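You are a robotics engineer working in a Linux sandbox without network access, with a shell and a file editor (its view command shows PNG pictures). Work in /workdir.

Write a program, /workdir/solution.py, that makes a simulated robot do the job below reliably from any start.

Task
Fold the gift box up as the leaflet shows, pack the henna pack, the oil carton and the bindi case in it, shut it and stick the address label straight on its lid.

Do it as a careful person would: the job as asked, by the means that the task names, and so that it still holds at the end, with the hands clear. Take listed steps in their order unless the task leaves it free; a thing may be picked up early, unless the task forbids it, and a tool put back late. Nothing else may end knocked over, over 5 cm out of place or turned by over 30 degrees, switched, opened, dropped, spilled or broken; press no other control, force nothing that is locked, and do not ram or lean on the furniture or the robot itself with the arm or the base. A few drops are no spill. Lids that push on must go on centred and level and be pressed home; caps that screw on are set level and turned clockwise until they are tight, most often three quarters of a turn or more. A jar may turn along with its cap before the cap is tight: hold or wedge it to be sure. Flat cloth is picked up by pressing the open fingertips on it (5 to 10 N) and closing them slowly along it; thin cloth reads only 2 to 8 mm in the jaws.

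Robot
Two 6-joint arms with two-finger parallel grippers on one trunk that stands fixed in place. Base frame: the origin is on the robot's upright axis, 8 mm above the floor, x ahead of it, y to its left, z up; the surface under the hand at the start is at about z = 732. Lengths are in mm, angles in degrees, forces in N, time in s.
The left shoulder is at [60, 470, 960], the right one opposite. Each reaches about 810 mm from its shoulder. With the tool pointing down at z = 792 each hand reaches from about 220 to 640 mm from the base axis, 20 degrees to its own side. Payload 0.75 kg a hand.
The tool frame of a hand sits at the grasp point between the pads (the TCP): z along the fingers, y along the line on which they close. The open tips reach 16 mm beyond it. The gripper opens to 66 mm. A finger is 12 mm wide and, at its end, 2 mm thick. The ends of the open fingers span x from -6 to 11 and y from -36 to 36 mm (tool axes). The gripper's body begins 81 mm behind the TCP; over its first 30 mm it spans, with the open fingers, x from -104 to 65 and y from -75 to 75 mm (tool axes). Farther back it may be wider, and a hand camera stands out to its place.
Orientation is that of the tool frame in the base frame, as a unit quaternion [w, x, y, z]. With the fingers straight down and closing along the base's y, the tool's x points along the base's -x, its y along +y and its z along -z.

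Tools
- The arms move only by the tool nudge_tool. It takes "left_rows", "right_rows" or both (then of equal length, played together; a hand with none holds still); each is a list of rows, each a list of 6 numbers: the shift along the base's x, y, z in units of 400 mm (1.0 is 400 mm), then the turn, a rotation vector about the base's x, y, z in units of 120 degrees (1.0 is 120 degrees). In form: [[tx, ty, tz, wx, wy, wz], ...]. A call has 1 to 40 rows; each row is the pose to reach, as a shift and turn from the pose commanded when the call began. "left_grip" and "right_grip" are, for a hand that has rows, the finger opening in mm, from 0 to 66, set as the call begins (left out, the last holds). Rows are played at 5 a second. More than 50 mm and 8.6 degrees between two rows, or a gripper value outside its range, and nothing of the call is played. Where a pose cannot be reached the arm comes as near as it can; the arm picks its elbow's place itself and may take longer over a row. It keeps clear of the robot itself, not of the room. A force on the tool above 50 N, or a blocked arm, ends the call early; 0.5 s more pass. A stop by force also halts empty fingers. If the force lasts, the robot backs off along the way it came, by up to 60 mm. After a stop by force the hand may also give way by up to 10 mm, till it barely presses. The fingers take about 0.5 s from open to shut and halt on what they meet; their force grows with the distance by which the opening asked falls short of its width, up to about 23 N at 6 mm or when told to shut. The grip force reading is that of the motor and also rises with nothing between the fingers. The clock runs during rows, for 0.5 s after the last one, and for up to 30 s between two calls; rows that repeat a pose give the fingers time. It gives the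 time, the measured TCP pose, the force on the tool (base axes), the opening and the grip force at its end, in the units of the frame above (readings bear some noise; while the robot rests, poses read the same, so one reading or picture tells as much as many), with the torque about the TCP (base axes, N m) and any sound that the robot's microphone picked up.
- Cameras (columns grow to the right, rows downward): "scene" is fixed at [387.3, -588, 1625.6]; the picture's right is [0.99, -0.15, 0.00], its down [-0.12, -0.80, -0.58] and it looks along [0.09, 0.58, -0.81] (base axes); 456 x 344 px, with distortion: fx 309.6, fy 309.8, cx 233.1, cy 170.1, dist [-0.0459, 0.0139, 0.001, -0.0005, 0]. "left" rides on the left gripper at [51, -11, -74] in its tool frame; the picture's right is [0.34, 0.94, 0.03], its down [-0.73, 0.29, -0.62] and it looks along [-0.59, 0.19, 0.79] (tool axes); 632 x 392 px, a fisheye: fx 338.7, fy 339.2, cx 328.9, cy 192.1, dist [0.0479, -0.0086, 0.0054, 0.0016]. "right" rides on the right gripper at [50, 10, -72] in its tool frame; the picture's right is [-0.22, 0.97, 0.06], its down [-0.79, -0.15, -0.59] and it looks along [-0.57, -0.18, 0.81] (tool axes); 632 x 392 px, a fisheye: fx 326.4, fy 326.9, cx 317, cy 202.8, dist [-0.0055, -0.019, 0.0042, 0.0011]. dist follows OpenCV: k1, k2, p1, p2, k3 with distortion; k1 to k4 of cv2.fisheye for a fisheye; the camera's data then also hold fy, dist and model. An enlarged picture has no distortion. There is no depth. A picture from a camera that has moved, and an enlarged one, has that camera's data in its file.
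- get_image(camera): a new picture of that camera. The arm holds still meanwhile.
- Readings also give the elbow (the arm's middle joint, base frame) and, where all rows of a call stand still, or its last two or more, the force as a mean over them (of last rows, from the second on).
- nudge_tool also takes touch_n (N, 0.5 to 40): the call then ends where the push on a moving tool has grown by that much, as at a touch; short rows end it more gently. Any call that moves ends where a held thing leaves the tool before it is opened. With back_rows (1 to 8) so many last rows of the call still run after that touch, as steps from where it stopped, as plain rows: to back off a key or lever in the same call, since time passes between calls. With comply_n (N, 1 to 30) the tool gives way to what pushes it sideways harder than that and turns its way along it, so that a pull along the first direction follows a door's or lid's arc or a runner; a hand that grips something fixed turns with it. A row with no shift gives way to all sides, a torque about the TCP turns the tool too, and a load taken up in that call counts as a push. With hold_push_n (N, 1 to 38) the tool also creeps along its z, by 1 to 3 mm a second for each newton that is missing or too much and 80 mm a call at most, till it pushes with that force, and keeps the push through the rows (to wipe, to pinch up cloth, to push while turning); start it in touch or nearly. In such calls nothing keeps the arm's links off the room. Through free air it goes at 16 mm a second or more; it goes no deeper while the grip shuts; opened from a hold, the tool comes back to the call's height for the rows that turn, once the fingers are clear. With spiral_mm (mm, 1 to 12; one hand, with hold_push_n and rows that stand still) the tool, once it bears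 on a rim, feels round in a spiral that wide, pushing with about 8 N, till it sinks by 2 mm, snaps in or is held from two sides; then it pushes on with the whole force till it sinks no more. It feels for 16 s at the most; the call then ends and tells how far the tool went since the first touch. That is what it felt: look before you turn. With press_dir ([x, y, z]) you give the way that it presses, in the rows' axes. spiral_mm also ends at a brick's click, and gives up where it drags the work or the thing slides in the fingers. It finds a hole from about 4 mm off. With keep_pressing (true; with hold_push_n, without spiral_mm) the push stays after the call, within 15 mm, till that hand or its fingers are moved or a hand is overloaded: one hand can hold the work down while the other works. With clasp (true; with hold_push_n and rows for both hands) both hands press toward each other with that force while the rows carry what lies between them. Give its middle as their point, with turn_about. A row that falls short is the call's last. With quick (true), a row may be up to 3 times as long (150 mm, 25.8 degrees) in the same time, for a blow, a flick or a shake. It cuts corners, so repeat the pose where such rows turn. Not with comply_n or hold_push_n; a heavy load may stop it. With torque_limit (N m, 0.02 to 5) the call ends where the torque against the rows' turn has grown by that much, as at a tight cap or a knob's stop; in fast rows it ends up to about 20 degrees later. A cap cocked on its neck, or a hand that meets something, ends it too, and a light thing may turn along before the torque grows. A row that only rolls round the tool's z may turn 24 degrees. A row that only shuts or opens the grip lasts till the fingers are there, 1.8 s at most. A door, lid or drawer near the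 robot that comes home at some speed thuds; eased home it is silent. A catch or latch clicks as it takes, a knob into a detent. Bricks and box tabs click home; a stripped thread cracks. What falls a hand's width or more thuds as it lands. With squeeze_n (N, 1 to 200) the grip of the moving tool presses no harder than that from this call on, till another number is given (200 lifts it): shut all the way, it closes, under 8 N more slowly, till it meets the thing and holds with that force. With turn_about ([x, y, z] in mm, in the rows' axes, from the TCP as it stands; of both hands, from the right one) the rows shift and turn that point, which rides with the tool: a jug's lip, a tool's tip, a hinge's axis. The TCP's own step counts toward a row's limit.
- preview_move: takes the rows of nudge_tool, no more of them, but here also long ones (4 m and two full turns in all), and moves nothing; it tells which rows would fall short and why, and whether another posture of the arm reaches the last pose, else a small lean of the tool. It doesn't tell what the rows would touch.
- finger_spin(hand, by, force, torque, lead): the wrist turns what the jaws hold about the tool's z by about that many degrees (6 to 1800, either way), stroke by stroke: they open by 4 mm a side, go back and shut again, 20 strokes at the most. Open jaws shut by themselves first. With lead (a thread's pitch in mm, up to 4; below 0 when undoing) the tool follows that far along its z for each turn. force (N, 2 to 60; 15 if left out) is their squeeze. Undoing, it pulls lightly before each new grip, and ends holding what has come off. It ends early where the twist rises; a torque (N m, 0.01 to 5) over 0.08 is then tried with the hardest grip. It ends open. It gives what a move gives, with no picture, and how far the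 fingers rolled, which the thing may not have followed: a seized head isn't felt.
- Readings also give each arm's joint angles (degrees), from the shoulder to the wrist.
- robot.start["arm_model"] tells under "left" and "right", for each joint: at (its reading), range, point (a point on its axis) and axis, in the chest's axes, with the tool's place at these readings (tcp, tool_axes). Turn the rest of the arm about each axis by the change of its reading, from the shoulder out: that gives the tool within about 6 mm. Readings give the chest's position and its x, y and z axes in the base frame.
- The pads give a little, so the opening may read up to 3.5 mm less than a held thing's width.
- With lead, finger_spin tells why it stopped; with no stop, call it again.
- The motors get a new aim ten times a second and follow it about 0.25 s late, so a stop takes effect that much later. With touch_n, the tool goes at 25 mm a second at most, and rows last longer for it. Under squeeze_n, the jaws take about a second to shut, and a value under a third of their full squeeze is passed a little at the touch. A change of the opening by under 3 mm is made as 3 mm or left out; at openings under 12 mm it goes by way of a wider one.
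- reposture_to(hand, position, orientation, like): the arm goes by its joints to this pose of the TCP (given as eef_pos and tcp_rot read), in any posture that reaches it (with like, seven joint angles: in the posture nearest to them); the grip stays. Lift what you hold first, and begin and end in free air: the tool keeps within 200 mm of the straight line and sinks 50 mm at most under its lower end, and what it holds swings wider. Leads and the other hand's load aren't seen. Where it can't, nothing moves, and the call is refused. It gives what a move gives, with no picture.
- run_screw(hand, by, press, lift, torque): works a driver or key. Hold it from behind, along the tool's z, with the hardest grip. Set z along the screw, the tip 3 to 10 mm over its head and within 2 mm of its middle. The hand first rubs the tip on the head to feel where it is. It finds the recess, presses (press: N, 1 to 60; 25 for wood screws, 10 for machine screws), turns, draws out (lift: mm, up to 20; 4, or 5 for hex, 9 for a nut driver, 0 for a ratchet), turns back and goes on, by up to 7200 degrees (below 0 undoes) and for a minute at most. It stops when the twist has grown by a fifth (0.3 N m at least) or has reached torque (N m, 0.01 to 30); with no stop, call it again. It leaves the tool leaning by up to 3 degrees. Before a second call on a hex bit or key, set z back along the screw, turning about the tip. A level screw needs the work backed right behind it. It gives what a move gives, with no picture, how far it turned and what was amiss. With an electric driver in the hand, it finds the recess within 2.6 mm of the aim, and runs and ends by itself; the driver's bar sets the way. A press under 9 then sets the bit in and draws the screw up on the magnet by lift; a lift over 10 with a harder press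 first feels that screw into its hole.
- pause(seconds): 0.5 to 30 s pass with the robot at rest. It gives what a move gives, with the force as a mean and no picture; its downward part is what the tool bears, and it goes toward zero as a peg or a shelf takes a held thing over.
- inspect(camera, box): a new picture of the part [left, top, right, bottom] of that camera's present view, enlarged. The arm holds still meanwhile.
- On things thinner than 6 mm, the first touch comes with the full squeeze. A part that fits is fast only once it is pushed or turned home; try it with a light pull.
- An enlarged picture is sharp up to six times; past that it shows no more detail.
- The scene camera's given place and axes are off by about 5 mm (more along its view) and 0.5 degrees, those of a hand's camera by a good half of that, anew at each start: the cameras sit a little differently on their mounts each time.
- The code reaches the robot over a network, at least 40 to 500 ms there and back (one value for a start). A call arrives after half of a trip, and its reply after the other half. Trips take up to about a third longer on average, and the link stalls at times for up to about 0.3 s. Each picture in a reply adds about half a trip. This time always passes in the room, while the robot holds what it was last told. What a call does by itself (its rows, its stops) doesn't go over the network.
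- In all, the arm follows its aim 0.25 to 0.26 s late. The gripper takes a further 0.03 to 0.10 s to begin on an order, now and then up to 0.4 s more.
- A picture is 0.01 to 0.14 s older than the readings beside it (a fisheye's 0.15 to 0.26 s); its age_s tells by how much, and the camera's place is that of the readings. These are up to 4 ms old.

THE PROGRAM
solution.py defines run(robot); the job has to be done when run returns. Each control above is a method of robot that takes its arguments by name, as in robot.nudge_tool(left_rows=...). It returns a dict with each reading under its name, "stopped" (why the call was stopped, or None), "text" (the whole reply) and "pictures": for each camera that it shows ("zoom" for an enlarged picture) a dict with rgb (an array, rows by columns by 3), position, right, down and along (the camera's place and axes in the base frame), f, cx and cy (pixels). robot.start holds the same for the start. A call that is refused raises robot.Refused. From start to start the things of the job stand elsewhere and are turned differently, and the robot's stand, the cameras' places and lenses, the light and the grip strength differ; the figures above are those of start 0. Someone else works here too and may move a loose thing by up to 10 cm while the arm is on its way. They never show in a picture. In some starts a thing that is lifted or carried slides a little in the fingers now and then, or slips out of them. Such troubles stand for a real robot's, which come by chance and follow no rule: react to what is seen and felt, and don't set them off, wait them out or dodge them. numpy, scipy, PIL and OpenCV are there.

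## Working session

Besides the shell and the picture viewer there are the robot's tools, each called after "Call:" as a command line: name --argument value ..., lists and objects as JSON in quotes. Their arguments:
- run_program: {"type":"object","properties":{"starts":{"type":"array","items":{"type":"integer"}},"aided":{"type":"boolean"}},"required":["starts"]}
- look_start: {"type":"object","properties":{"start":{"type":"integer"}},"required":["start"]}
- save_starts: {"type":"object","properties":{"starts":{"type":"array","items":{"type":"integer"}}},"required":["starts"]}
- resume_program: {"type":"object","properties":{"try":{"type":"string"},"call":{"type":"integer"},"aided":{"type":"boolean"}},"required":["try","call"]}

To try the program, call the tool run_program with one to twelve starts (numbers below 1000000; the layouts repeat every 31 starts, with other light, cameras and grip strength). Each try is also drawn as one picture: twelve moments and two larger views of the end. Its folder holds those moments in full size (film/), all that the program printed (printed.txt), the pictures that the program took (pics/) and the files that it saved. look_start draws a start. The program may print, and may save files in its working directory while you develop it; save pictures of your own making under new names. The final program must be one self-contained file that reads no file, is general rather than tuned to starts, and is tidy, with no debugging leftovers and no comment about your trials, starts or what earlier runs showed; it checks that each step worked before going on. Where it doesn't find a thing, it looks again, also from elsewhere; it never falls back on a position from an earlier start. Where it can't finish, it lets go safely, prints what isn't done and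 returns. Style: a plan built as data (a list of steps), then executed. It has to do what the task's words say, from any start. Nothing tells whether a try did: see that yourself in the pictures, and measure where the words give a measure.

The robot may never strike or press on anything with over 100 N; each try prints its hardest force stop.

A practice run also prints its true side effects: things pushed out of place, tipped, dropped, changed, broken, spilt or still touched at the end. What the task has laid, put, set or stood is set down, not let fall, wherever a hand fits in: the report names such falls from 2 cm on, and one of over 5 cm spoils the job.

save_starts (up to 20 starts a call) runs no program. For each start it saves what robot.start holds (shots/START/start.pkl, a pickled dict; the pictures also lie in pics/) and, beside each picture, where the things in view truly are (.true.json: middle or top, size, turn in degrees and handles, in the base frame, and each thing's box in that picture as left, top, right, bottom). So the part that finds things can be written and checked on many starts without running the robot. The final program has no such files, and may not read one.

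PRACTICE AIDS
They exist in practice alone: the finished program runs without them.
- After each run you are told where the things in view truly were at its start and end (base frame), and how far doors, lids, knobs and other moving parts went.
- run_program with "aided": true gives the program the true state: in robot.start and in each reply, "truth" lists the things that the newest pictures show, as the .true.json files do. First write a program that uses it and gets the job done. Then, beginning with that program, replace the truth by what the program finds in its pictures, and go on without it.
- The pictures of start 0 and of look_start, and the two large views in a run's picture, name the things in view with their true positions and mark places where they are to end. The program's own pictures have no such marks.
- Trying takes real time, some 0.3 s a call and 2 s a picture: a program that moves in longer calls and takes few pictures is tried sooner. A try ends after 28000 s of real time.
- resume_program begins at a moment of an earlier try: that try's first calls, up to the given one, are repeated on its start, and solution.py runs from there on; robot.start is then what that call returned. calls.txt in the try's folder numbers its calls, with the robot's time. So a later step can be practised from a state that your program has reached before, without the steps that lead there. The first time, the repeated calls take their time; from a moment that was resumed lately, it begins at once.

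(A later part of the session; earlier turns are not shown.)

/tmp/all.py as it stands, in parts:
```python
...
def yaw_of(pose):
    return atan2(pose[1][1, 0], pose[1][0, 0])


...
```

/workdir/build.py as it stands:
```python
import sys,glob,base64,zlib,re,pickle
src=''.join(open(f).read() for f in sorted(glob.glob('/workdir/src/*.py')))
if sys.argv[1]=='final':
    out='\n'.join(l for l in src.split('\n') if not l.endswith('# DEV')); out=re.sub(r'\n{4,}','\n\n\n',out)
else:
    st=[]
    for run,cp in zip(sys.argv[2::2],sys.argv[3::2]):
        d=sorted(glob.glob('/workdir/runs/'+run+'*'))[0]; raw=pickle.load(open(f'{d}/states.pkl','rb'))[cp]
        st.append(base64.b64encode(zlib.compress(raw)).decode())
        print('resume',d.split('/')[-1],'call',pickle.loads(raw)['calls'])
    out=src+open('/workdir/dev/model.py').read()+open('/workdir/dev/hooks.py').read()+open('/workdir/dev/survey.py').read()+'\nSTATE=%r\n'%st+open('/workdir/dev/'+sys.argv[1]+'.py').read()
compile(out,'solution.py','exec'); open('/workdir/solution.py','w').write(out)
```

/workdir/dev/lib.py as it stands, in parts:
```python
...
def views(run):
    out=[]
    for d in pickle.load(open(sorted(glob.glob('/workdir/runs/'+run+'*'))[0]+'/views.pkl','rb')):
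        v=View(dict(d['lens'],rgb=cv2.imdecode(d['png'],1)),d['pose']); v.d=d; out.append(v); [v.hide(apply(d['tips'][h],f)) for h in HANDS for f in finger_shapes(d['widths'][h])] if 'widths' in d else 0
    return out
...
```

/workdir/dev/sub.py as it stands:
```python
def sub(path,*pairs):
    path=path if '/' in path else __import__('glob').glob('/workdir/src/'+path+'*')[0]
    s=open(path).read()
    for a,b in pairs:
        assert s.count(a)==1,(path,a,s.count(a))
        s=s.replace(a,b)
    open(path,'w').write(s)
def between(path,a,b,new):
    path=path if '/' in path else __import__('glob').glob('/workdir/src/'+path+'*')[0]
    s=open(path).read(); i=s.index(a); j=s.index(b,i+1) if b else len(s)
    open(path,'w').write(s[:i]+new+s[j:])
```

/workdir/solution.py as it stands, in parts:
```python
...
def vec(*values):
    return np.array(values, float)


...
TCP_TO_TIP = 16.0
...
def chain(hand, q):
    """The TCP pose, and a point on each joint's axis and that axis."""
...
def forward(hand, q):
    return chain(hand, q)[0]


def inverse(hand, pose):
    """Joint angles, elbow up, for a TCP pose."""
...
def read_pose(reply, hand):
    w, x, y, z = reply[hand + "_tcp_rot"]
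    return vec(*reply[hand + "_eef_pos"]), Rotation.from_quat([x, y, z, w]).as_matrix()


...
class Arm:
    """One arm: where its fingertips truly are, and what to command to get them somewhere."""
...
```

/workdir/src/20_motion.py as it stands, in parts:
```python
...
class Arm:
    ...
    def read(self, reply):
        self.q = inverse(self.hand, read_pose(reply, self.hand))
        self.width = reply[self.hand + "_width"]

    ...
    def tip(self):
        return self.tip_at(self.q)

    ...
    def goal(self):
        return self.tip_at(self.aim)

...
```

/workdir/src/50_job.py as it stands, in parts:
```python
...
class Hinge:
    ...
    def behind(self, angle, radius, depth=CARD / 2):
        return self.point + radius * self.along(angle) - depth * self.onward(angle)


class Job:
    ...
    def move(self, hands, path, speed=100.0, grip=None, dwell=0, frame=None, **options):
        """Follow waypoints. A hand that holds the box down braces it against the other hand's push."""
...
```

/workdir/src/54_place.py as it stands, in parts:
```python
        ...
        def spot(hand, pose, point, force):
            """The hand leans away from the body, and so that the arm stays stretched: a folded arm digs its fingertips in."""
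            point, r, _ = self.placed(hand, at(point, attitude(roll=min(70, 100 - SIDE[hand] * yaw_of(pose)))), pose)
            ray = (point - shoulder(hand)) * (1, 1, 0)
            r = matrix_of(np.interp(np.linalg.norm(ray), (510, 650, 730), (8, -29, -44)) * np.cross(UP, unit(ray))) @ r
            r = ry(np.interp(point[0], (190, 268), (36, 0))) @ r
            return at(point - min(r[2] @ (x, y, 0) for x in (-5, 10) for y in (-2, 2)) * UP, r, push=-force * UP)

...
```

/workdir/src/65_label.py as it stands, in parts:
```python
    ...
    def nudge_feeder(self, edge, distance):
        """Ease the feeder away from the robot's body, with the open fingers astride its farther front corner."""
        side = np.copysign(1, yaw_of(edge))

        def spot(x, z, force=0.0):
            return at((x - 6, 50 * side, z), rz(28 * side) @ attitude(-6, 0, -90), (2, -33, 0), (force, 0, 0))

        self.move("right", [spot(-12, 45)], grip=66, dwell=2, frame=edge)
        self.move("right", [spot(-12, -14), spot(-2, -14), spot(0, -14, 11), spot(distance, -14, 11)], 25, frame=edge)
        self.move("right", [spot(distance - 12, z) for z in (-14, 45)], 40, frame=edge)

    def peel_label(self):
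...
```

```bash
cd /workdir && sed -n 1,135p src/20_motion.py
```

```text
# ---------------------------------------------------------------- motion

# Boxes round the fingers, the rail, the camera, its mount and the wrist, in the fingertips' frame.
HAND_PARTS = np.array([((-19, -50, -40), (16, 50, 0)), ((-29, -61, -90), (27, 61, -40)), ((-38, -78, -120), (20, 78, -90)),
                       ((35, -30, -125), (65, 30, -86)), ((-110, -24, -155), (-40, 24, -110)), ((-32, -32, -245), (32, 32, -120))])
BODY = np.array([(x, y, z) for y in range(-660, 661, 15)
                 for x, z in ((80, 888), (110, 888), (140, 888), (171, 888), (171, 860), (171, 830), (171, 800))], float)


def clearance(tip, points, load=0.0):
    """How far a hand, with a load of that length across its fingertips, keeps from the nearest of some points."""
    parts = np.concatenate([HAND_PARTS, [((-load / 2 - 5, -25, -30), (load / 2 + 5, 25, 20))]]) if load else HAND_PARTS
    points = apply(invert(tip), points)[:, None]
    return np.maximum(parts[:, 0] - points, points - parts[:, 1]).max(-1).min()


def finger_shapes(width):
    """Points round each finger, in the fingertips' frame."""
    ends = [[(x, y + width / 2, z) for x in xs for y in (-1, thick)] for xs, thick, z in (((-6, 11), 3, 1), ((-25, 19), 24, -55))]
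    points = np.linspace(*ends, 5).reshape(-1, 3)
    return points, points * (1, -1, 1)


class Arm:
    """One arm: where its fingertips truly are, and what to command to get them somewhere."""

    SAG = vec(0, -0.15, -0.13, -0.55, -0.4, 0)
    FRICTION = vec(0.28, 0.7, 0.38, 0.1, 0.1, 0.3)
    COMPLIANCE = vec(0.6, 0.21, 0.26, 0.85, 0.5, 1.5)
    push = np.zeros(3)
    lead = np.zeros(6)
    trims = 12

    def __init__(self, hand, reply):
        self.hand = hand
        self.offset, self.flex, self.shift = np.zeros(6), np.zeros(6), np.zeros(3)
        self.sag, self.friction = self.SAG.copy(), self.FRICTION.copy()
        self.heading = np.zeros(6)
        self.history, self.commands = [], []
        self.read(reply)
        self.aim = self.q.copy()
        self.command = forward(hand, self.motor_angles(self.q, self.heading))[0], DOWN

    def read(self, reply):
        self.q = inverse(self.hand, read_pose(reply, self.hand))
        self.width = reply[self.hand + "_width"]

    def tip_at(self, q):
        p, r = forward(self.hand, q + self.offset + self.flex * gravity_load(self.hand, q))
        return p + self.shift + TCP_TO_TIP * r[:, 2], r

    @property
    def tip(self):
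        return self.tip_at(self.q)

    @property
    def goal(self):
        return self.tip_at(self.aim)

    def joints_for(self, tip):
        q = inverse(self.hand, (tip[0] - self.shift - TCP_TO_TIP * tip[1][:, 2], tip[1])) - self.offset
        return q - self.flex * gravity_load(self.hand, q - self.flex * gravity_load(self.hand, q))

    def reaches(self, tip, margin=0.0):
        q = self.joints_for(tip)
        return bool(np.all(q > JOINT_LOW + margin) and np.all(q < JOINT_HIGH - margin))

    def within_reach(self, tip):
        """A pose itself or, if it lies just past a joint's limit, its place at the nearest attitude that the arm can take."""
        def misfit(q):
            position, rotation = self.tip_at(q)
            return np.r_[10 * (position - tip[0]), turn_of(rotation @ tip[1].T)]

        if self.reaches(tip):
            return tip
        limits = JOINT_LOW + 0.1, JOINT_HIGH - 0.1
        fit = least_squares(misfit, np.clip(self.joints_for(tip), *limits), bounds=limits, max_nfev=30)
        if np.linalg.norm(fit.fun) > 6:
            raise Failed(f"the {self.hand} hand cannot reach along its path")
        return self.tip_at(fit.x)

    def way(self, a, b):
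        """The pose at each share of the straight way between two, and the turn on it: the long way round if the wrist must unwind."""
        joints = np.array([self.joints_for(blend(a, b, share)) for share in np.linspace(0, 1, 5)])
        first, change = joints[0], joints[-1] - joints[0]
        if np.abs(np.diff(joints[:, 5])).max() < 180:
            return lambda share: blend(a, b, share), np.linalg.norm(turn_of(b[1] @ a[1].T))
        return lambda share: (blend(a, b, share)[0], self.tip_at(first + share * change)[1]), np.abs(change).sum()

    def motor_angles(self, q, heading):
        return q + self.sag * gravity_load(self.hand, q) + self.friction * heading

    def rows_for(self, steps):
        """Rows that lead the joints by their sag, their friction and the push wanted at each pose."""
        origin, self.commands = self.command, []
        for tip, self.push in steps:
            q = self.joints_for(tip)
            _, points, axes = chain(self.hand, q)
            lead = self.COMPLIANCE * np.sum(np.cross(tip[0] - points, self.push) * axes, 1) / 1000
            self.heading = np.clip(self.heading + (q + lead - self.aim - self.lead) / 0.1, -1, 1)
            self.aim, self.lead = q, lead
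            wanted = forward(self.hand, self.motor_angles(q, self.heading) + lead)
            stride = np.linalg.norm(wanted[0] - self.command[0]) / 48, np.linalg.norm(turn_of(wanted[1] @ self.command[1].T)) / 8.3
            self.command = blend(self.command, wanted, 1 / max(1, *stride))
            self.commands.append(self.command)
        return [np.r_[(p - origin[0]) / 400, turn_of(r @ origin[1].T) / 120].tolist() for p, r in self.commands]

    def halt(self):
        """After a stop the robot commands the pose at which the arm stays where it is."""
        self.command = forward(self.hand, self.q + 0.85 * self.sag * gravity_load(self.hand, self.q))
        self.aim, self.push, self.lead, self.heading, self.trims = self.q, np.zeros(3), np.zeros(6), np.zeros(6), 1

    def cut_short(self, row):
        """The call ended at that row, as the other hand fell short."""
        self.command, self.aim, self.push = self.commands[row - 1], self.q, np.zeros(3)

    def trim(self):
        """After a move through free air: correct the command's zero by the running mean of the misses."""
        implied = forward(self.hand, self.motor_angles(self.q, self.heading))
        self.trims = self.trims + 1 if np.linalg.norm(implied[0] - self.command[0]) < 6 else 1
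        self.command = blend(self.command, implied, 1 / self.trims)

    def remember(self):
        self.history.append((self.command, self.q, self.heading, gravity_load(self.hand, self.q)))

    def learn_servo(self):
        """Fit sag, friction and the command's zero to the moves remembered in free air."""
        spread = np.r_[[6.0] * 3, [0.3] * 3, 0.001, 0.02, 0.02, 0.1, 0.1, 0.001, 0.3 * self.FRICTION]

        def misfit(x):
            errors = [inverse(self.hand, (p + x[:3], r @ matrix_of(x[3:6]))) - q
                      - (self.SAG + x[6:12]) * load - (self.FRICTION + x[12:]) * heading
                      for (p, r), q, heading, load in self.history]
            return np.r_[(np.array(errors) / vec(0.08, 0.2, 0.2, 0.2, 0.2, 0.2)).ravel(), x / spread]
```

```bash
cd /workdir && python3 build.py final && cp solution.py /tmp/sol.py && python3 - <<'E'
import sys; sys.path.insert(0,'/tmp')
from sol import *
np.set_printoptions(suppress=True,precision=2)
q=inverse('right',read_pose({'right_eef_pos':[267.2, -433.2, 804.9],'right_tcp_rot':[-0.07, -0.594, 0.798, 0.069]},'right'))
_,points,axes=chain('right',q); p,r=forward('right',q); tip=p+TCP_TO_TIP*r[:,2]
for P in (tip, tip+r@vec(2,-33,0)):
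    J=np.cross(axes,P-points).T; C=J@np.diag(np.radians(Arm.COMPLIANCE)/1000)@J.T
    print(P,'\n',C,'\n',np.linalg.inv(C))
E
for s in 111_start55 111_start58 141_start175; do grep -A40 "#### 2[78] peel" runs/$s/log.txt | grep -E "^#[0-9]+ R|found" | head -9 | cut -c1-100; echo; done
```

```text
[ 264.1  -432.77  789.21] 
 [[1.47 0.06 0.3 ]
 [0.06 0.78 0.06]
 [0.3  0.06 0.24]] 
 [[ 0.92  0.01 -1.17]
 [ 0.01  1.3  -0.32]
 [-1.17 -0.32  5.75]]
[ 294.52 -444.07  782.89] 
 [[1.53 0.08 0.45]
 [0.08 0.86 0.05]
 [0.45 0.05 0.31]] 
 [[ 1.14  0.   -1.66]
 [ 0.    1.18 -0.21]
 [-1.66 -0.21  5.71]]


#688 R [-31 -384 257] e[-0.2 -0.1 0.7] F[4 1 2] w66 |  
  found address label err [-1.2  0.  -0.8] -0.2 [0.1 0.4 0.2]
#695 R [-95 -418 118] e[-1.2 -0.1 1.9] F[4 1 0] w66 |  
#700 R [-81 -482 115] e[-1.4 -0.4 -0.5] F[-3 1 -1] w66 |  
#701 R [-32 -469 56] e[8.8 -1 3.3] F[-8 -4 0] w66 |  
#702 R [-44 -472 115] e[0.5 -0.6 1.5] F[0 -0 -3] w66 |  
  found address label err [-1.7  0.7  0.8] -0.0 [0.1 0.1 0.2]
#712 R [-60 -413 119] e[-0.3 -0.3 1.9] F[4 2 -0] w66 |  
#714 R [-70 -417 75] e[-2.8 -1.8 0.3] F[-0 0 2] w66 |  
grep: runs/111_start58/log.txt: No such file or directory
```

```bash
cd /workdir && python3 - <<'E'
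exec(open('/workdir/dev/sub.py').read())
sub('65',('''        """Ease the feeder away from the robot's body, with the open fingers astride its farther front corner."""
        side = np.copysign(1, yaw_of(edge))
''','''        """Ease the feeder away from the robot's body, with the open fingers astride its farther front corner.

        It goes in short strokes, with a push that grows while the fingers lag behind.
        """
        arm, side, done, push = self.arms["right"], np.copysign(1, yaw_of(edge)), 0.0, 8.0
'''),
('(2, -33, 0), (force, 0, 0))','(2, -33, 0), (force, 0, force / 5))'),
('''        self.move("right", [spot(-12, -14), spot(-2, -14), spot(0, -14, 11), spot(distance, -14, 11)], 25, frame=edge)
        self.move("right", [spot(distance - 12, z) for z in (-14, 45)], 40, frame=edge)
''','''        self.move("right", [spot(-12, -14), spot(-2, -14)], 25, frame=edge)
        while done < distance - 3 and push < 34:
            aim = min(distance, done + 8)
            self.move("right", [spot(done, -14, push), spot(aim, -14, push)], 25, dwell=1, frame=edge)
            lag = (arm.goal[0] - arm.tip[0]) @ edge[1][:, 0]
            done, push = aim - lag, push + lag / 2
        self.move("right", [spot(done - 12, z) for z in (-14, 45)], 40, frame=edge)
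'''))
E
python3 build.py peelx
```

```text
(no output)
```

Call:
run_program --starts '[179,182,175]' --aided true

```text
start 179: the program ran to its end; ended at 188 s after 115 calls; force stops 0; side effects: bk label is still touched; picture: runs/144_start179/film.png
truly, at the start (base frame, mm): gift box middle [281.0, 26.0, 737.0], turned -84.0 degrees; henna pack middle [400.0, 220.0, 753.0], turned -1.0 degrees; gift box inside top [285.0, 26.0, 739.0], turned -84.0 degrees; oil carton middle [406.0, 306.0, 755.0], turned -24.0 degrees; bindi case middle [411.0, 381.0, 752.0], turned -44.0 degrees; address label middle [242.0, -374.0, 811.0], turned -79.0 degrees; gift board middle [404.0, 321.0, 740.0], turned -175.0 degrees; gift box right outer wall middle [292.0, -88.0, 737.0], turned to -0.0 degrees (shut 90.0, open 0.0); gift box right wall top middle [295.0, -118.0, 737.0], turned to -0.0 degrees (shut 90.0, open 0.0); gift box right front ear middle [215.0, -88.0, 737.0], turned to -0.0 degrees (shut 90.0, open 0.0); gift box right inner wall middle [298.0, -147.0, 737.0], turned to -0.0 degrees (shut 90.0, open 0.0); gift box right back ear middle [367.0, -73.0, 737.0], turned to 0.0 degrees (shut 90.0, open 0.0); gift box left lid wing middle [426.0, 137.0, 737.0], turned to 0.0 degrees (shut 90.0, open 0.0); gift box left back ear middle [347.0, 140.0, 737.0], turned to 0.0 degrees (shut 90.0, open 0.0); gift box front wall middle [203.0, 19.0, 737.0], turned to 0.0 degrees (shut 90.0, open 0.0); gift box back wall middle [359.0, 34.0, 737.0], turned to -0.0 degrees (shut 90.0, open 0.0)
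truly, at the end (base frame, mm): gift box middle [281.0, 26.0, 737.0], turned -84.0 degrees; henna pack middle [400.0, 220.0, 753.0], turned -1.0 degrees; gift box inside top [285.0, 26.0, 739.0], turned -84.0 degrees; oil carton middle [406.0, 306.0, 755.0], turned -24.0 degrees; bindi case middle [411.0, 381.0, 752.0], turned -44.0 degrees; address label middle [289.0, 22.0, 834.0], turned -85.0 degrees; gift box front wall middle [203.0, 19.0, 737.0], turned to 0.0 degrees (shut 90.0, open 0.0); gift box left inner wall middle [264.0, 199.0, 737.0], turned to -0.0 degrees (shut 90.0, open 0.0); gift box left wall top middle [267.0, 170.0, 737.0], turned to -0.0 degrees (shut 90.0, open 0.0); gift box back wall middle [359.0, 34.0, 737.0], turned to -0.0 degrees (shut 90.0, open 0.0); gift box left outer wall middle [270.0, 141.0, 737.0], turned to -0.0 degrees (shut 90.0, open 0.0); gift box right outer wall middle [292.0, -88.0, 737.0], turned to -0.0 degrees (shut 90.0, open 0.0); gift box left front ear middle [194.0, 125.0, 737.0], turned to -0.0 degrees (shut 90.0, open 0.0); gift box right front ear middle [215.0, -88.0, 737.0], turned to -0.0 degrees (shut 90.0, open 0.0); gift box left back ear middle [347.0, 140.0, 737.0], turned to 0.0 degrees (shut 90.0, open 0.0); gift box right back ear middle [367.0, -73.0, 737.0], turned to 0.0 degrees (shut 90.0, open 0.0)
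truly, parts that move: gift box right outer wall turns from 90 (shut) to 0 (open) degrees: -0 at the start, -0 to -0 on the way, -0 at the end; gift box right wall top turns from 90 (shut) to 0 (open) degrees: -0 at the start, -0 to -0 on the way, -0 at the end; gift box right front ear turns from 90 (shut) to 0 (open) degrees: -0 at the start, -0 to -0 on the way, -0 at the end; gift box right inner wall turns from 90 (shut) to 0 (open) degrees: -0 at the start, -0 to -0 on the way, -0 at the end; gift box right back ear turns from 90 (shut) to 0 (open) degrees: 0 at the start, 0 to 0 on the way, 0 at the end; gift box left lid wing turns from 90 (shut) to 0 (open) degrees: 0 at the start, 0 to 0 on the way, 0 at the end; gift box left back ear turns from 90 (shut) to 0 (open) degrees: 0 at the start, 0 to 0 on the way, 0 at the end; gift box front wall turns from 90 (shut) to 0 (open) degrees: 0 at the start, 0 to 0 on the way, 0 at the end

start 182: the program ran to its end; ended at 195 s after 111 calls; force stops 0; side effects: bk label is still touched; picture: runs/144_start182/film.png
truly, at the start (base frame, mm): gift box middle [228.0, -45.0, 740.0], turned -94.0 degrees; henna pack middle [382.0, 217.0, 755.0], turned 88.0 degrees; gift box inside top [232.0, -46.0, 741.0], turned -94.0 degrees; oil carton middle [445.0, 244.0, 757.0], turned 173.0 degrees; bindi case middle [539.0, 259.0, 754.0], turned 95.0 degrees; address label middle [234.0, -447.0, 814.0], turned -121.0 degrees; gift box right lid wing middle [377.0, -151.0, 740.0], turned to 0.0 degrees (shut 90.0, open 0.0); gift box lid middle [382.0, -55.0, 740.0], turned to -0.0 degrees (shut 90.0, open 0.0); gift box tuck flap middle [455.0, -60.0, 740.0], turned to -0.0 degrees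 (shut 90.0, open 0.0); gift board middle [460.0, 229.0, 742.0], turned 105.0 degrees; gift box right back ear middle [298.0, -157.0, 740.0], turned to 0.0 degrees (shut 90.0, open 0.0); gift box back wall middle [306.0, -50.0, 740.0], turned to -0.0 degrees (shut 90.0, open 0.0); gift box left lid wing middle [389.0, 41.0, 740.0], turned to 0.0 degrees (shut 90.0, open 0.0); gift box left back ear middle [311.0, 57.0, 740.0], turned to 0.0 degrees (shut 90.0, open 0.0); gift box left inner wall middle [239.0, 128.0, 740.0], turned to -0.0 degrees (shut 90.0, open 0.0); gift box left wall top middle [237.0, 99.0, 740.0], turned to -0.0 degrees (shut 90.0, open 0.0)
truly, at the end (base frame, mm): gift box middle [228.0, -45.0, 740.0], turned -94.0 degrees; henna pack middle [382.0, 217.0, 755.0], turned 88.0 degrees; gift box inside top [232.0, -46.0, 741.0], turned -94.0 degrees; oil carton middle [445.0, 244.0, 757.0], turned 173.0 degrees; bindi case middle [539.0, 259.0, 754.0], turned 95.0 degrees; address label middle [243.0, -48.0, 829.0], turned -93.0 degrees; gift box front wall middle [151.0, -40.0, 740.0], turned to 0.0 degrees (shut 90.0, open 0.0); gift box back wall middle [306.0, -50.0, 740.0], turned to -0.0 degrees (shut 90.0, open 0.0); gift box left inner wall middle [239.0, 128.0, 740.0], turned to -0.0 degrees (shut 90.0, open 0.0); gift box left wall top middle [237.0, 99.0, 740.0], turned to -0.0 degrees (shut 90.0, open 0.0); gift box left outer wall middle [235.0, 69.0, 740.0], turned to -0.0 degrees (shut 90.0, open 0.0); gift box right outer wall middle [221.0, -160.0, 740.0], turned to -0.0 degrees (shut 90.0, open 0.0); gift box left front ear middle [159.0, 67.0, 740.0], turned to -0.0 degrees (shut 90.0, open 0.0); gift box left back ear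 middle [311.0, 57.0, 740.0], turned to 0.0 degrees (shut 90.0, open 0.0); gift box right back ear middle [298.0, -157.0, 740.0], turned to 0.0 degrees (shut 90.0, open 0.0); gift box right wall top middle [219.0, -190.0, 740.0], turned to -0.0 degrees (shut 90.0, open 0.0)
truly, parts that move: gift box right lid wing turns from 90 (shut) to 0 (open) degrees: 0 at the start, 0 to 0 on the way, 0 at the end; gift box lid turns from 90 (shut) to 0 (open) degrees: -0 at the start, -0 to -0 on the way, -0 at the end; gift box tuck flap turns from 90 (shut) to 0 (open) degrees: -0 at the start, -0 to -0 on the way, -0 at the end; gift box right back ear turns from 90 (shut) to 0 (open) degrees: 0 at the start, 0 to 0 on the way, 0 at the end; gift box back wall turns from 90 (shut) to 0 (open) degrees: -0 at the start, -0 to -0 on the way, -0 at the end; gift box left lid wing turns from 90 (shut) to 0 (open) degrees: 0 at the start, 0 to 0 on the way, 0 at the end; gift box left back ear turns from 90 (shut) to 0 (open) degrees: 0 at the start, 0 to 0 on the way, 0 at the end; gift box left inner wall turns from 90 (shut) to 0 (open) degrees: -0 at the start, -0 to -0 on the way, -0 at the end

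start 175: the program ran to its end; ended at 189 s after 111 calls; force stops 0; side effects: bk label is still touched; picture: runs/144_start175/film.png
truly, at the start (base frame, mm): gift box middle [283.0, -69.0, 744.0], turned -95.0 degrees; henna pack middle [511.0, 348.0, 759.0], turned -165.0 degrees; gift box inside top [287.0, -70.0, 745.0], turned -95.0 degrees; oil carton middle [526.0, 270.0, 761.0], turned -113.0 degrees; bindi case middle [558.0, 212.0, 759.0], turned 26.0 degrees; address label middle [262.0, -412.0, 817.0], turned -79.0 degrees; gift box back wall middle [361.0, -77.0, 744.0], turned to -0.0 degrees (shut 90.0, open 0.0); gift box right back ear middle [349.0, -183.0, 744.0], turned to 0.0 degrees (shut 90.0, open 0.0); gift box right outer wall middle [272.0, -184.0, 744.0], turned to -0.0 degrees (shut 90.0, open 0.0); gift box lid middle [437.0, -83.0, 744.0], turned to -0.0 degrees (shut 90.0, open 0.0); gift box right lid wing middle [429.0, -179.0, 744.0], turned to 0.0 degrees (shut 90.0, open 0.0); gift box right wall top middle [270.0, -214.0, 744.0], turned to -0.0 degrees (shut 90.0, open 0.0); gift box front wall middle [205.0, -62.0, 744.0], turned to 0.0 degrees (shut 90.0, open 0.0); gift box left back ear middle [369.0, 30.0, 744.0], turned to 0.0 degrees (shut 90.0, open 0.0); gift box right front ear middle [197.0, -169.0, 744.0], turned to -0.0 degrees (shut 90.0, open 0.0); gift box left outer wall middle [293.0, 45.0, 744.0], turned to -0.0 degrees (shut 90.0, open 0.0)
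truly, at the end (base frame, mm): gift box middle [283.0, -69.0, 744.0], turned -95.0 degrees; henna pack middle [511.0, 348.0, 759.0], turned -165.0 degrees; gift box inside top [287.0, -70.0, 745.0], turned -95.0 degrees; oil carton middle [526.0, 270.0, 761.0], turned -113.0 degrees; bindi case middle [558.0, 212.0, 759.0], turned 26.0 degrees; address label middle [298.0, -76.0, 834.0], turned -95.0 degrees; gift box front wall middle [205.0, -62.0, 744.0], turned to 0.0 degrees (shut 90.0, open 0.0); gift box left inner wall middle [299.0, 104.0, 744.0], turned to -0.0 degrees (shut 90.0, open 0.0); gift box left wall top middle [296.0, 75.0, 744.0], turned to -0.0 degrees (shut 90.0, open 0.0); gift box back wall middle [361.0, -77.0, 744.0], turned to -0.0 degrees (shut 90.0, open 0.0); gift box left outer wall middle [293.0, 45.0, 744.0], turned to -0.0 degrees (shut 90.0, open 0.0); gift box right outer wall middle [272.0, -184.0, 744.0], turned to -0.0 degrees (shut 90.0, open 0.0); gift box left front ear middle [216.0, 44.0, 744.0], turned to -0.0 degrees (shut 90.0, open 0.0); gift box right front ear middle [197.0, -169.0, 744.0], turned to -0.0 degrees (shut 90.0, open 0.0); gift box left back ear middle [369.0, 30.0, 744.0], turned to 0.0 degrees (shut 90.0, open 0.0); gift box right back ear middle [349.0, -183.0, 744.0], turned to 0.0 degrees (shut 90.0, open 0.0)
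truly, parts that move: gift box back wall turns from 90 (shut) to 0 (open) degrees: -0 at the start, -0 to -0 on the way, -0 at the end; gift box right back ear turns from 90 (shut) to 0 (open) degrees: 0 at the start, 0 to 0 on the way, 0 at the end; gift box right outer wall turns from 90 (shut) to 0 (open) degrees: -0 at the start, -0 to -0 on the way, -0 at the end; gift box lid turns from 90 (shut) to 0 (open) degrees: -0 at the start, -0 to -0 on the way, -0 at the end; gift box right lid wing turns from 90 (shut) to 0 (open) degrees: 0 at the start, 0 to 0 on the way, 0 at the end; gift box right wall top turns from 90 (shut) to 0 (open) degrees: -0 at the start, -0 to -0 on the way, -0 at the end; gift box front wall turns from 90 (shut) to 0 (open) degrees: 0 at the start, 0 to 0 on the way, 0 at the end; gift box left back ear turns from 90 (shut) to 0 (open) degrees: 0 at the start, 0 to 0 on the way, 0 at the end
```

```bash
cd /workdir; for s in 179 182 175; do sed -n '/checkpoint p/,$p' runs/144_start$s/log.txt | grep -E "^#[0-9]+ R|in hand" | sed -n '3,12p;$p' | cut -c1-70; python3 - <<E
import pickle
V=pickle.load(open('/workdir/runs/144_start$s/views.pkl','rb'))
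o=[]
for v in V:
    t=v['truth'].get('label feeder')
    if t and (t['centre'],t['yaw']) not in o: o.append((t['centre'],t['yaw']))
print(o)
E
done
```

```text
#84 R [-72 -459 115] e[-0.2 0.6 -1.8] F[-3 1 0] w66 |  
#85 R [-62 -458 56] e[-1 -0.3 -0.7] F[-3 -1 1] w66 |  
#86 R [-52 -457 56] e[-5.8 -0.2 -0.5] F[-17 -3 7] w66 |  
#87 R [-49 -457 56] e[-7.5 -0.5 -0.6] F[-23 -6 11] w66 |  
#88 R [-49 -457 56] e[-3.8 -3.9 -0.4] F[-25 -8 8] w66 |  
#89 R [-45 -456 56] e[1.7 -9 1.5] F[-22 -13 3] w66 |  
#90 R [-36 -455 56] e[-8 -10.1 -0.3] F[-30 -14 11] w66 |  
#91 R [-37 -456 56] e[8.9 -10.5 3 ] F[-19 -15 3] w66 |  
#92 R [-22 -454 56] e[-6 -12.4 -0.1] F[-31 -16 12] w66 |  
#93 R [-22 -454 56] e[10.4 -13.1 3.5] F[-17 -16 3] w66 |  
  in hand [0.76 0.82] [-7.4  -2.34  0.  ] [-0.    4.04 -0.12]
[([286.0, -366.0, 773.0], -79.0), ([316.0, -363.0, 773.0], -64.0)]
#84 R [57 -338 117] e[-1.1 0.2 0 ] F[-2 -2 -0] w66 |  
#85 R [66 -343 58] e[-1.2 0.5 -0.1] F[-3 -0 1] w66 |  
#86 R [75 -347 58] e[3.8 1.1 1.7] F[-9 1 2] w66 |  
#87 R [84 -352 58] e[2.1 1.7 2.1] F[-8 3 0] w66 |  
#88 R [92 -356 58] e[1.2 2.5 2.3] F[-8 3 2] w66 |  
#89 R [99 -360 58] e[2.4 1.5 2 ] F[-8 3 2] w66 |  
#90 R [90 -355 117] e[-0.4 0.8 0.9] F[-0 -1 -3] w66 |  
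#97 R [58 -406 120] e[0.4 0.4 1.5] F[3 2 0] w66 |  
#99 R [50 -400 76] e[-1.1 0.3 0.3] F[1 -0 2] w66 |  
#100 R [66 -412 93] e[0.5 0.7 1.4] F[-2 1 -4] w66 |  
  in hand [0.75 0.87] [ 3.36  0.14 -0.  ] [-0.    4.92 -0.7 ]
[([271.0, -470.0, 776.0], -121.0), ([294.0, -486.0, 776.0], -131.0)]
#84 R [25 -405 115] e[-0 0 -0.5] F[-3 -0 -0] w66 |  
#85 R [34 -402 56] e[-0.9 0.4 -0.2] F[-2 -1 1] w66 |  
#86 R [44 -399 56] e[5.4 0.2 2.1] F[-8 -4 4] w66 |  
#87 R [56 -396 56] e[1.9 -1.7 0.5] F[-7 -3 1] w66 |  
#88 R [66 -393 56] e[0.3 -1.3 -0.1] F[-8 -4 1] w66 |  
#89 R [73 -391 56] e[0.2 -1.9 0.5] F[-8 -3 3] w66 |  
#90 R [61 -394 115] e[-0.4 0.2 0.9] F[-1 1 -3] w66 |  
#97 R [36 -337 119] e[0.3 0.4 1.1] F[2 2 -1] w66 |  
#99 R [26 -342 75] e[-0.8 -0.9 -2.3] F[2 0 2] w66 |  
#100 R [44 -333 92] e[-0.5 0.6 -0.3] F[-3 -1 -0] w66 |  
  in hand [0.86 0.86] [ 2.12 -0.63 -0.  ] [-0.    3.79 -0.56]
[([305.0, -404.0, 780.0], -79.0), ([332.0, -395.0, 780.0], -70.0)]
```

```bash
cd /workdir && python3 build.py final && awk 'length>140{print FILENAME": "FNR}' solution.py; cp solution.py dev/solution_145.py
```

```text
(no output)
```

Call:
run_program --starts '[188,189,190,191,192,193,194,195,196,197,198,199]'

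```text
start 188: the program ran to its end; ended at 1623 s after 704 calls; force stops 0; side effects: none; picture: runs/145_start188/film.png
truly, at the start (base frame, mm): gift box middle [312.0, -44.0, 734.0], turned -92.0 degrees; henna pack middle [542.0, 218.0, 749.0], turned 53.0 degrees; gift box inside top [316.0, -44.0, 736.0], turned -92.0 degrees; oil carton middle [458.0, 249.0, 752.0], turned 137.0 degrees; bindi case middle [383.0, 272.0, 748.0], turned -21.0 degrees; address label middle [319.0, -390.0, 808.0], turned -98.0 degrees; gift box left inner wall middle [319.0, 129.0, 734.0], turned to -0.0 degrees (shut 90.0, open 0.0); gift box left wall top middle [318.0, 100.0, 734.0], turned to -0.0 degrees (shut 90.0, open 0.0); gift box back wall middle [391.0, -47.0, 734.0], turned to -0.0 degrees (shut 90.0, open 0.0); gift box left outer wall middle [317.0, 71.0, 734.0], turned to -0.0 degrees (shut 90.0, open 0.0); gift box right back ear middle [385.0, -154.0, 734.0], turned to 0.0 degrees (shut 90.0, open 0.0); gift box right outer wall middle [308.0, -159.0, 734.0], turned to -0.0 degrees (shut 90.0, open 0.0); gift box right wall top middle [307.0, -189.0, 734.0], turned to -0.0 degrees (shut 90.0, open 0.0); gift box left back ear middle [393.0, 60.0, 734.0], turned to 0.0 degrees (shut 90.0, open 0.0); gift box left front ear middle [240.0, 66.0, 734.0], turned to -0.0 degrees (shut 90.0, open 0.0); gift box front wall middle [235.0, -42.0, 734.0], turned to 0.0 degrees (shut 90.0, open 0.0)
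truly, at the end (base frame, mm): address label middle [390.0, -6.0, 787.0], turned -89.0 degrees; label feeder middle [363.0, -396.0, 770.0], turned -98.0 degrees; gift board middle [457.0, 235.0, 737.0], turned -110.0 degrees; gift box right wall top middle [389.0, -90.0, 788.0], turned to 85.3 degrees (shut 90.0, open 0.0); gift box left wall top middle [385.0, 80.0, 788.0], turned to 84.9 degrees (shut 90.0, open 0.0); gift box right outer wall middle [389.0, -93.0, 761.0], turned to 89.5 degrees (shut 90.0, open 0.0); gift box right inner wall middle [389.0, -86.0, 762.0], turned to 93.9 degrees (shut 90.0, open 0.0); gift box right lid wing middle [390.0, -82.0, 766.0], turned to 88.8 degrees (shut 90.0, open 0.0); gift box left outer wall middle [385.0, 84.0, 761.0], turned to 89.5 degrees (shut 90.0, open 0.0); gift box left inner wall middle [385.0, 77.0, 762.0], turned to 94.3 degrees (shut 90.0, open 0.0); gift box left lid wing middle [386.0, 73.0, 766.0], turned to 88.8 degrees (shut 90.0, open 0.0); gift box lid middle [388.0, -5.0, 785.0], turned to 91.5 degrees (shut 90.0, open 0.0)
truly, parts that move: gift box left inner wall turns from 90 (shut) to 0 (open) degrees: -0 at the start, -0 to 111.8 on the way, 94.3 at the end; gift box left wall top turns from 90 (shut) to 0 (open) degrees: -0 at the start, -0.6 to 98.4 on the way, 84.9 at the end; gift box back wall turns from 90 (shut) to 0 (open) degrees: -0 at the start, -0 to 109.5 on the way, 91.2 at the end; gift box left outer wall turns from 90 (shut) to 0 (open) degrees: -0 at the start, -0.3 to 90.5 on the way, 89.5 at the end; gift box right back ear turns from 90 (shut) to 0 (open) degrees: 0 at the start, -1 to 155.7 on the way, 89.4 at the end; gift box right outer wall turns from 90 (shut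) to 0 (open) degrees: -0 at the start, -0.6 to 91.3 on the way, 89.5 at the end; gift box right wall top turns from 90 (shut) to 0 (open) degrees: -0 at the start, -0.1 to 98.2 on the way, 85.3 at the end; gift box left back ear turns from 90 (shut) to 0 (open) degrees: 0 at the start, -5.7 to 153 on the way, 89.4 at the end
The box is folded, packed, shut and labelled.

start 189: the program ran to its end; ended at 1910 s after 750 calls; force stops 0; side effects: none; picture: runs/145_start189/film.png
truly, at the start (base frame, mm): gift box middle [294.0, -52.0, 746.0], turned -97.0 degrees; henna pack middle [625.0, 145.0, 761.0], turned -146.0 degrees; gift box inside top [298.0, -52.0, 748.0], turned -97.0 degrees; oil carton middle [584.0, 219.0, 764.0], turned 1.0 degrees; bindi case middle [530.0, 274.0, 760.0], turned -108.0 degrees; address label middle [296.0, -378.0, 820.0], turned -118.0 degrees; gift box left inner wall middle [314.0, 121.0, 746.0], turned to -0.0 degrees (shut 90.0, open 0.0); gift box left wall top middle [311.0, 92.0, 746.0], turned to -0.0 degrees (shut 90.0, open 0.0); gift box left outer wall middle [308.0, 62.0, 746.0], turned to -0.0 degrees (shut 90.0, open 0.0); gift box left back ear middle [383.0, 46.0, 746.0], turned to 0.0 degrees (shut 90.0, open 0.0); gift box left front ear middle [231.0, 63.0, 746.0], turned to -0.0 degrees (shut 90.0, open 0.0); gift box right outer wall middle [281.0, -166.0, 746.0], turned to -0.0 degrees (shut 90.0, open 0.0); gift box front wall middle [217.0, -43.0, 746.0], turned to 0.0 degrees (shut 90.0, open 0.0); gift box right front ear middle [206.0, -150.0, 746.0], turned to -0.0 degrees (shut 90.0, open 0.0); gift box left lid wing middle [460.0, 25.0, 746.0], turned to 0.0 degrees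 (shut 90.0, open 0.0); gift box back wall middle [372.0, -61.0, 746.0], turned to -0.0 degrees (shut 90.0, open 0.0)
truly, at the end (base frame, mm): address label middle [397.0, -11.0, 799.0], turned -92.0 degrees; label feeder middle [335.0, -399.0, 782.0], turned -118.0 degrees; gift box right wall top middle [392.0, -96.0, 800.0], turned to 84.0 degrees (shut 90.0, open 0.0); gift box right outer wall middle [392.0, -99.0, 773.0], turned to 89.5 degrees (shut 90.0, open 0.0); gift box left wall top middle [398.0, 74.0, 799.0], turned to 88.0 degrees (shut 90.0, open 0.0); gift box right inner wall middle [393.0, -92.0, 774.0], turned to 95.2 degrees (shut 90.0, open 0.0); gift box right lid wing middle [393.0, -88.0, 778.0], turned to 88.8 degrees (shut 90.0, open 0.0); gift box left outer wall middle [398.0, 78.0, 773.0], turned to 89.5 degrees (shut 90.0, open 0.0); gift box left inner wall middle [398.0, 70.0, 774.0], turned to 91.3 degrees (shut 90.0, open 0.0); gift board middle [580.0, 205.0, 749.0], turned -151.0 degrees; gift box lid middle [396.0, -11.0, 797.0], turned to 91.5 degrees (shut 90.0, open 0.0); gift box front wall middle [343.0, -9.0, 772.0], turned to 89.3 degrees (shut 90.0, open 0.0); gift box tuck flap middle [346.0, -9.0, 772.0], turned to 88.0 degrees (shut 90.0, open 0.0)
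truly, parts that move: gift box left inner wall turns from 90 (shut) to 0 (open) degrees: -0 at the start, -0 to 108.4 on the way, 91.3 at the end; gift box left wall top turns from 90 (shut) to 0 (open) degrees: -0 at the start, -0.5 to 98.9 on the way, 88 at the end; gift box left outer wall turns from 90 (shut) to 0 (open) degrees: -0 at the start, -0.1 to 90.5 on the way, 89.5 at the end; gift box left back ear turns from 90 (shut) to 0 (open) degrees: 0 at the start, -5.7 to 150.4 on the way, 89.4 at the end; gift box left front ear turns from 90 (shut) to 0 (open) degrees: -0 at the start, -6 to 162.8 on the way, 89.4 at the end; gift box right outer wall turns from 90 (shut) to 0 (open) degrees: -0 at the start, -0 to 90.8 on the way, 89.5 at the end; gift box front wall turns from 90 (shut) to 0 (open) degrees: 0 at the start, 0 to 137.5 on the way, 89.3 at the end; gift box right front ear turns from 90 (shut) to 0 (open) degrees: -0 at the start, -6 to 154.8 on the way, 89.4 at the end
The box is folded, packed, shut and labelled.

start 190: the program ran to its end; ended at 1711 s after 743 calls; force stops 0; side effects: none; picture: runs/145_start190/film.png
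truly, at the start (base frame, mm): gift box middle [319.0, -152.0, 733.0], turned -83.0 degrees; henna pack middle [439.0, 193.0, 747.0], turned -153.0 degrees; gift box inside top [323.0, -152.0, 734.0], turned -83.0 degrees; oil carton middle [421.0, 252.0, 751.0], turned 56.0 degrees; bindi case middle [354.0, 344.0, 746.0], turned -85.0 degrees; address label middle [396.0, -400.0, 806.0], turned -120.0 degrees; gift box back wall middle [396.0, -143.0, 733.0], turned to -0.0 degrees (shut 90.0, open 0.0); gift box right back ear middle [407.0, -250.0, 733.0], turned to 0.0 degrees (shut 90.0, open 0.0); gift box right outer wall middle [332.0, -267.0, 733.0], turned to -0.0 degrees (shut 90.0, open 0.0); gift box right wall top middle [335.0, -296.0, 733.0], turned to -0.0 degrees (shut 90.0, open 0.0); gift box lid middle [472.0, -134.0, 733.0], turned to -0.0 degrees (shut 90.0, open 0.0); gift box right lid wing middle [484.0, -230.0, 733.0], turned to 0.0 degrees (shut 90.0, open 0.0); gift box front wall middle [241.0, -161.0, 733.0], turned to 0.0 degrees (shut 90.0, open 0.0); gift box right inner wall middle [339.0, -325.0, 733.0], turned to -0.0 degrees (shut 90.0, open 0.0); gift box right front ear middle [255.0, -268.0, 733.0], turned to -0.0 degrees (shut 90.0, open 0.0); gift box left back ear middle [382.0, -37.0, 733.0], turned to 0.0 degrees (shut 90.0, open 0.0)
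truly, at the end (base frame, mm): address label middle [375.0, 4.0, 785.0], turned -91.0 degrees; label feeder middle [434.0, -422.0, 769.0], turned -120.0 degrees; gift board middle [404.0, 267.0, 735.0], turned -155.0 degrees; gift box right wall top middle [374.0, -80.0, 785.0], turned to 94.8 degrees (shut 90.0, open 0.0); gift box left wall top middle [376.0, 90.0, 786.0], turned to 83.8 degrees (shut 90.0, open 0.0); gift box right outer wall middle [374.0, -84.0, 759.0], turned to 89.5 degrees (shut 90.0, open 0.0); gift box left outer wall middle [376.0, 93.0, 759.0], turned to 89.5 degrees (shut 90.0, open 0.0); gift box right inner wall middle [374.0, -77.0, 759.0], turned to 84.4 degrees (shut 90.0, open 0.0); gift box right lid wing middle [374.0, -73.0, 764.0], turned to 89.2 degrees (shut 90.0, open 0.0); gift box left inner wall middle [376.0, 86.0, 761.0], turned to 95.4 degrees (shut 90.0, open 0.0); gift box left lid wing middle [377.0, 82.0, 764.0], turned to 88.8 degrees (shut 90.0, open 0.0); gift box lid middle [375.0, 5.0, 783.0], turned to 91.5 degrees (shut 90.0, open 0.0)
truly, parts that move: gift box back wall turns from 90 (shut) to 0 (open) degrees: -0 at the start, -0 to 110.1 on the way, 91.2 at the end; gift box right back ear turns from 90 (shut) to 0 (open) degrees: 0 at the start, -1 to 152.5 on the way, 89.4 at the end; gift box right outer wall turns from 90 (shut) to 0 (open) degrees: -0 at the start, -0 to 91.2 on the way, 89.5 at the end; gift box right wall top turns from 90 (shut) to 0 (open) degrees: -0 at the start, -0 to 97.9 on the way, 94.8 at the end; gift box lid turns from 90 (shut) to 0 (open) degrees: -0 at the start, -3.5 to 91.5 on the way, 91.5 at the end; gift box right lid wing turns from 90 (shut) to 0 (open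) degrees: 0 at the start, -0.6 to 149.8 on the way, 89.2 at the end; gift box front wall turns from 90 (shut) to 0 (open) degrees: 0 at the start, 0 to 136.4 on the way, 89.3 at the end; gift box right inner wall turns from 90 (shut) to 0 (open) degrees: -0 at the start, -0 to 111 on the way, 84.4 at the end
The box is folded, packed, shut and labelled.

start 191: the program ran to its end; ended at 1610 s after 748 calls; force stops 0; side effects: none; picture: runs/145_start191/film.png
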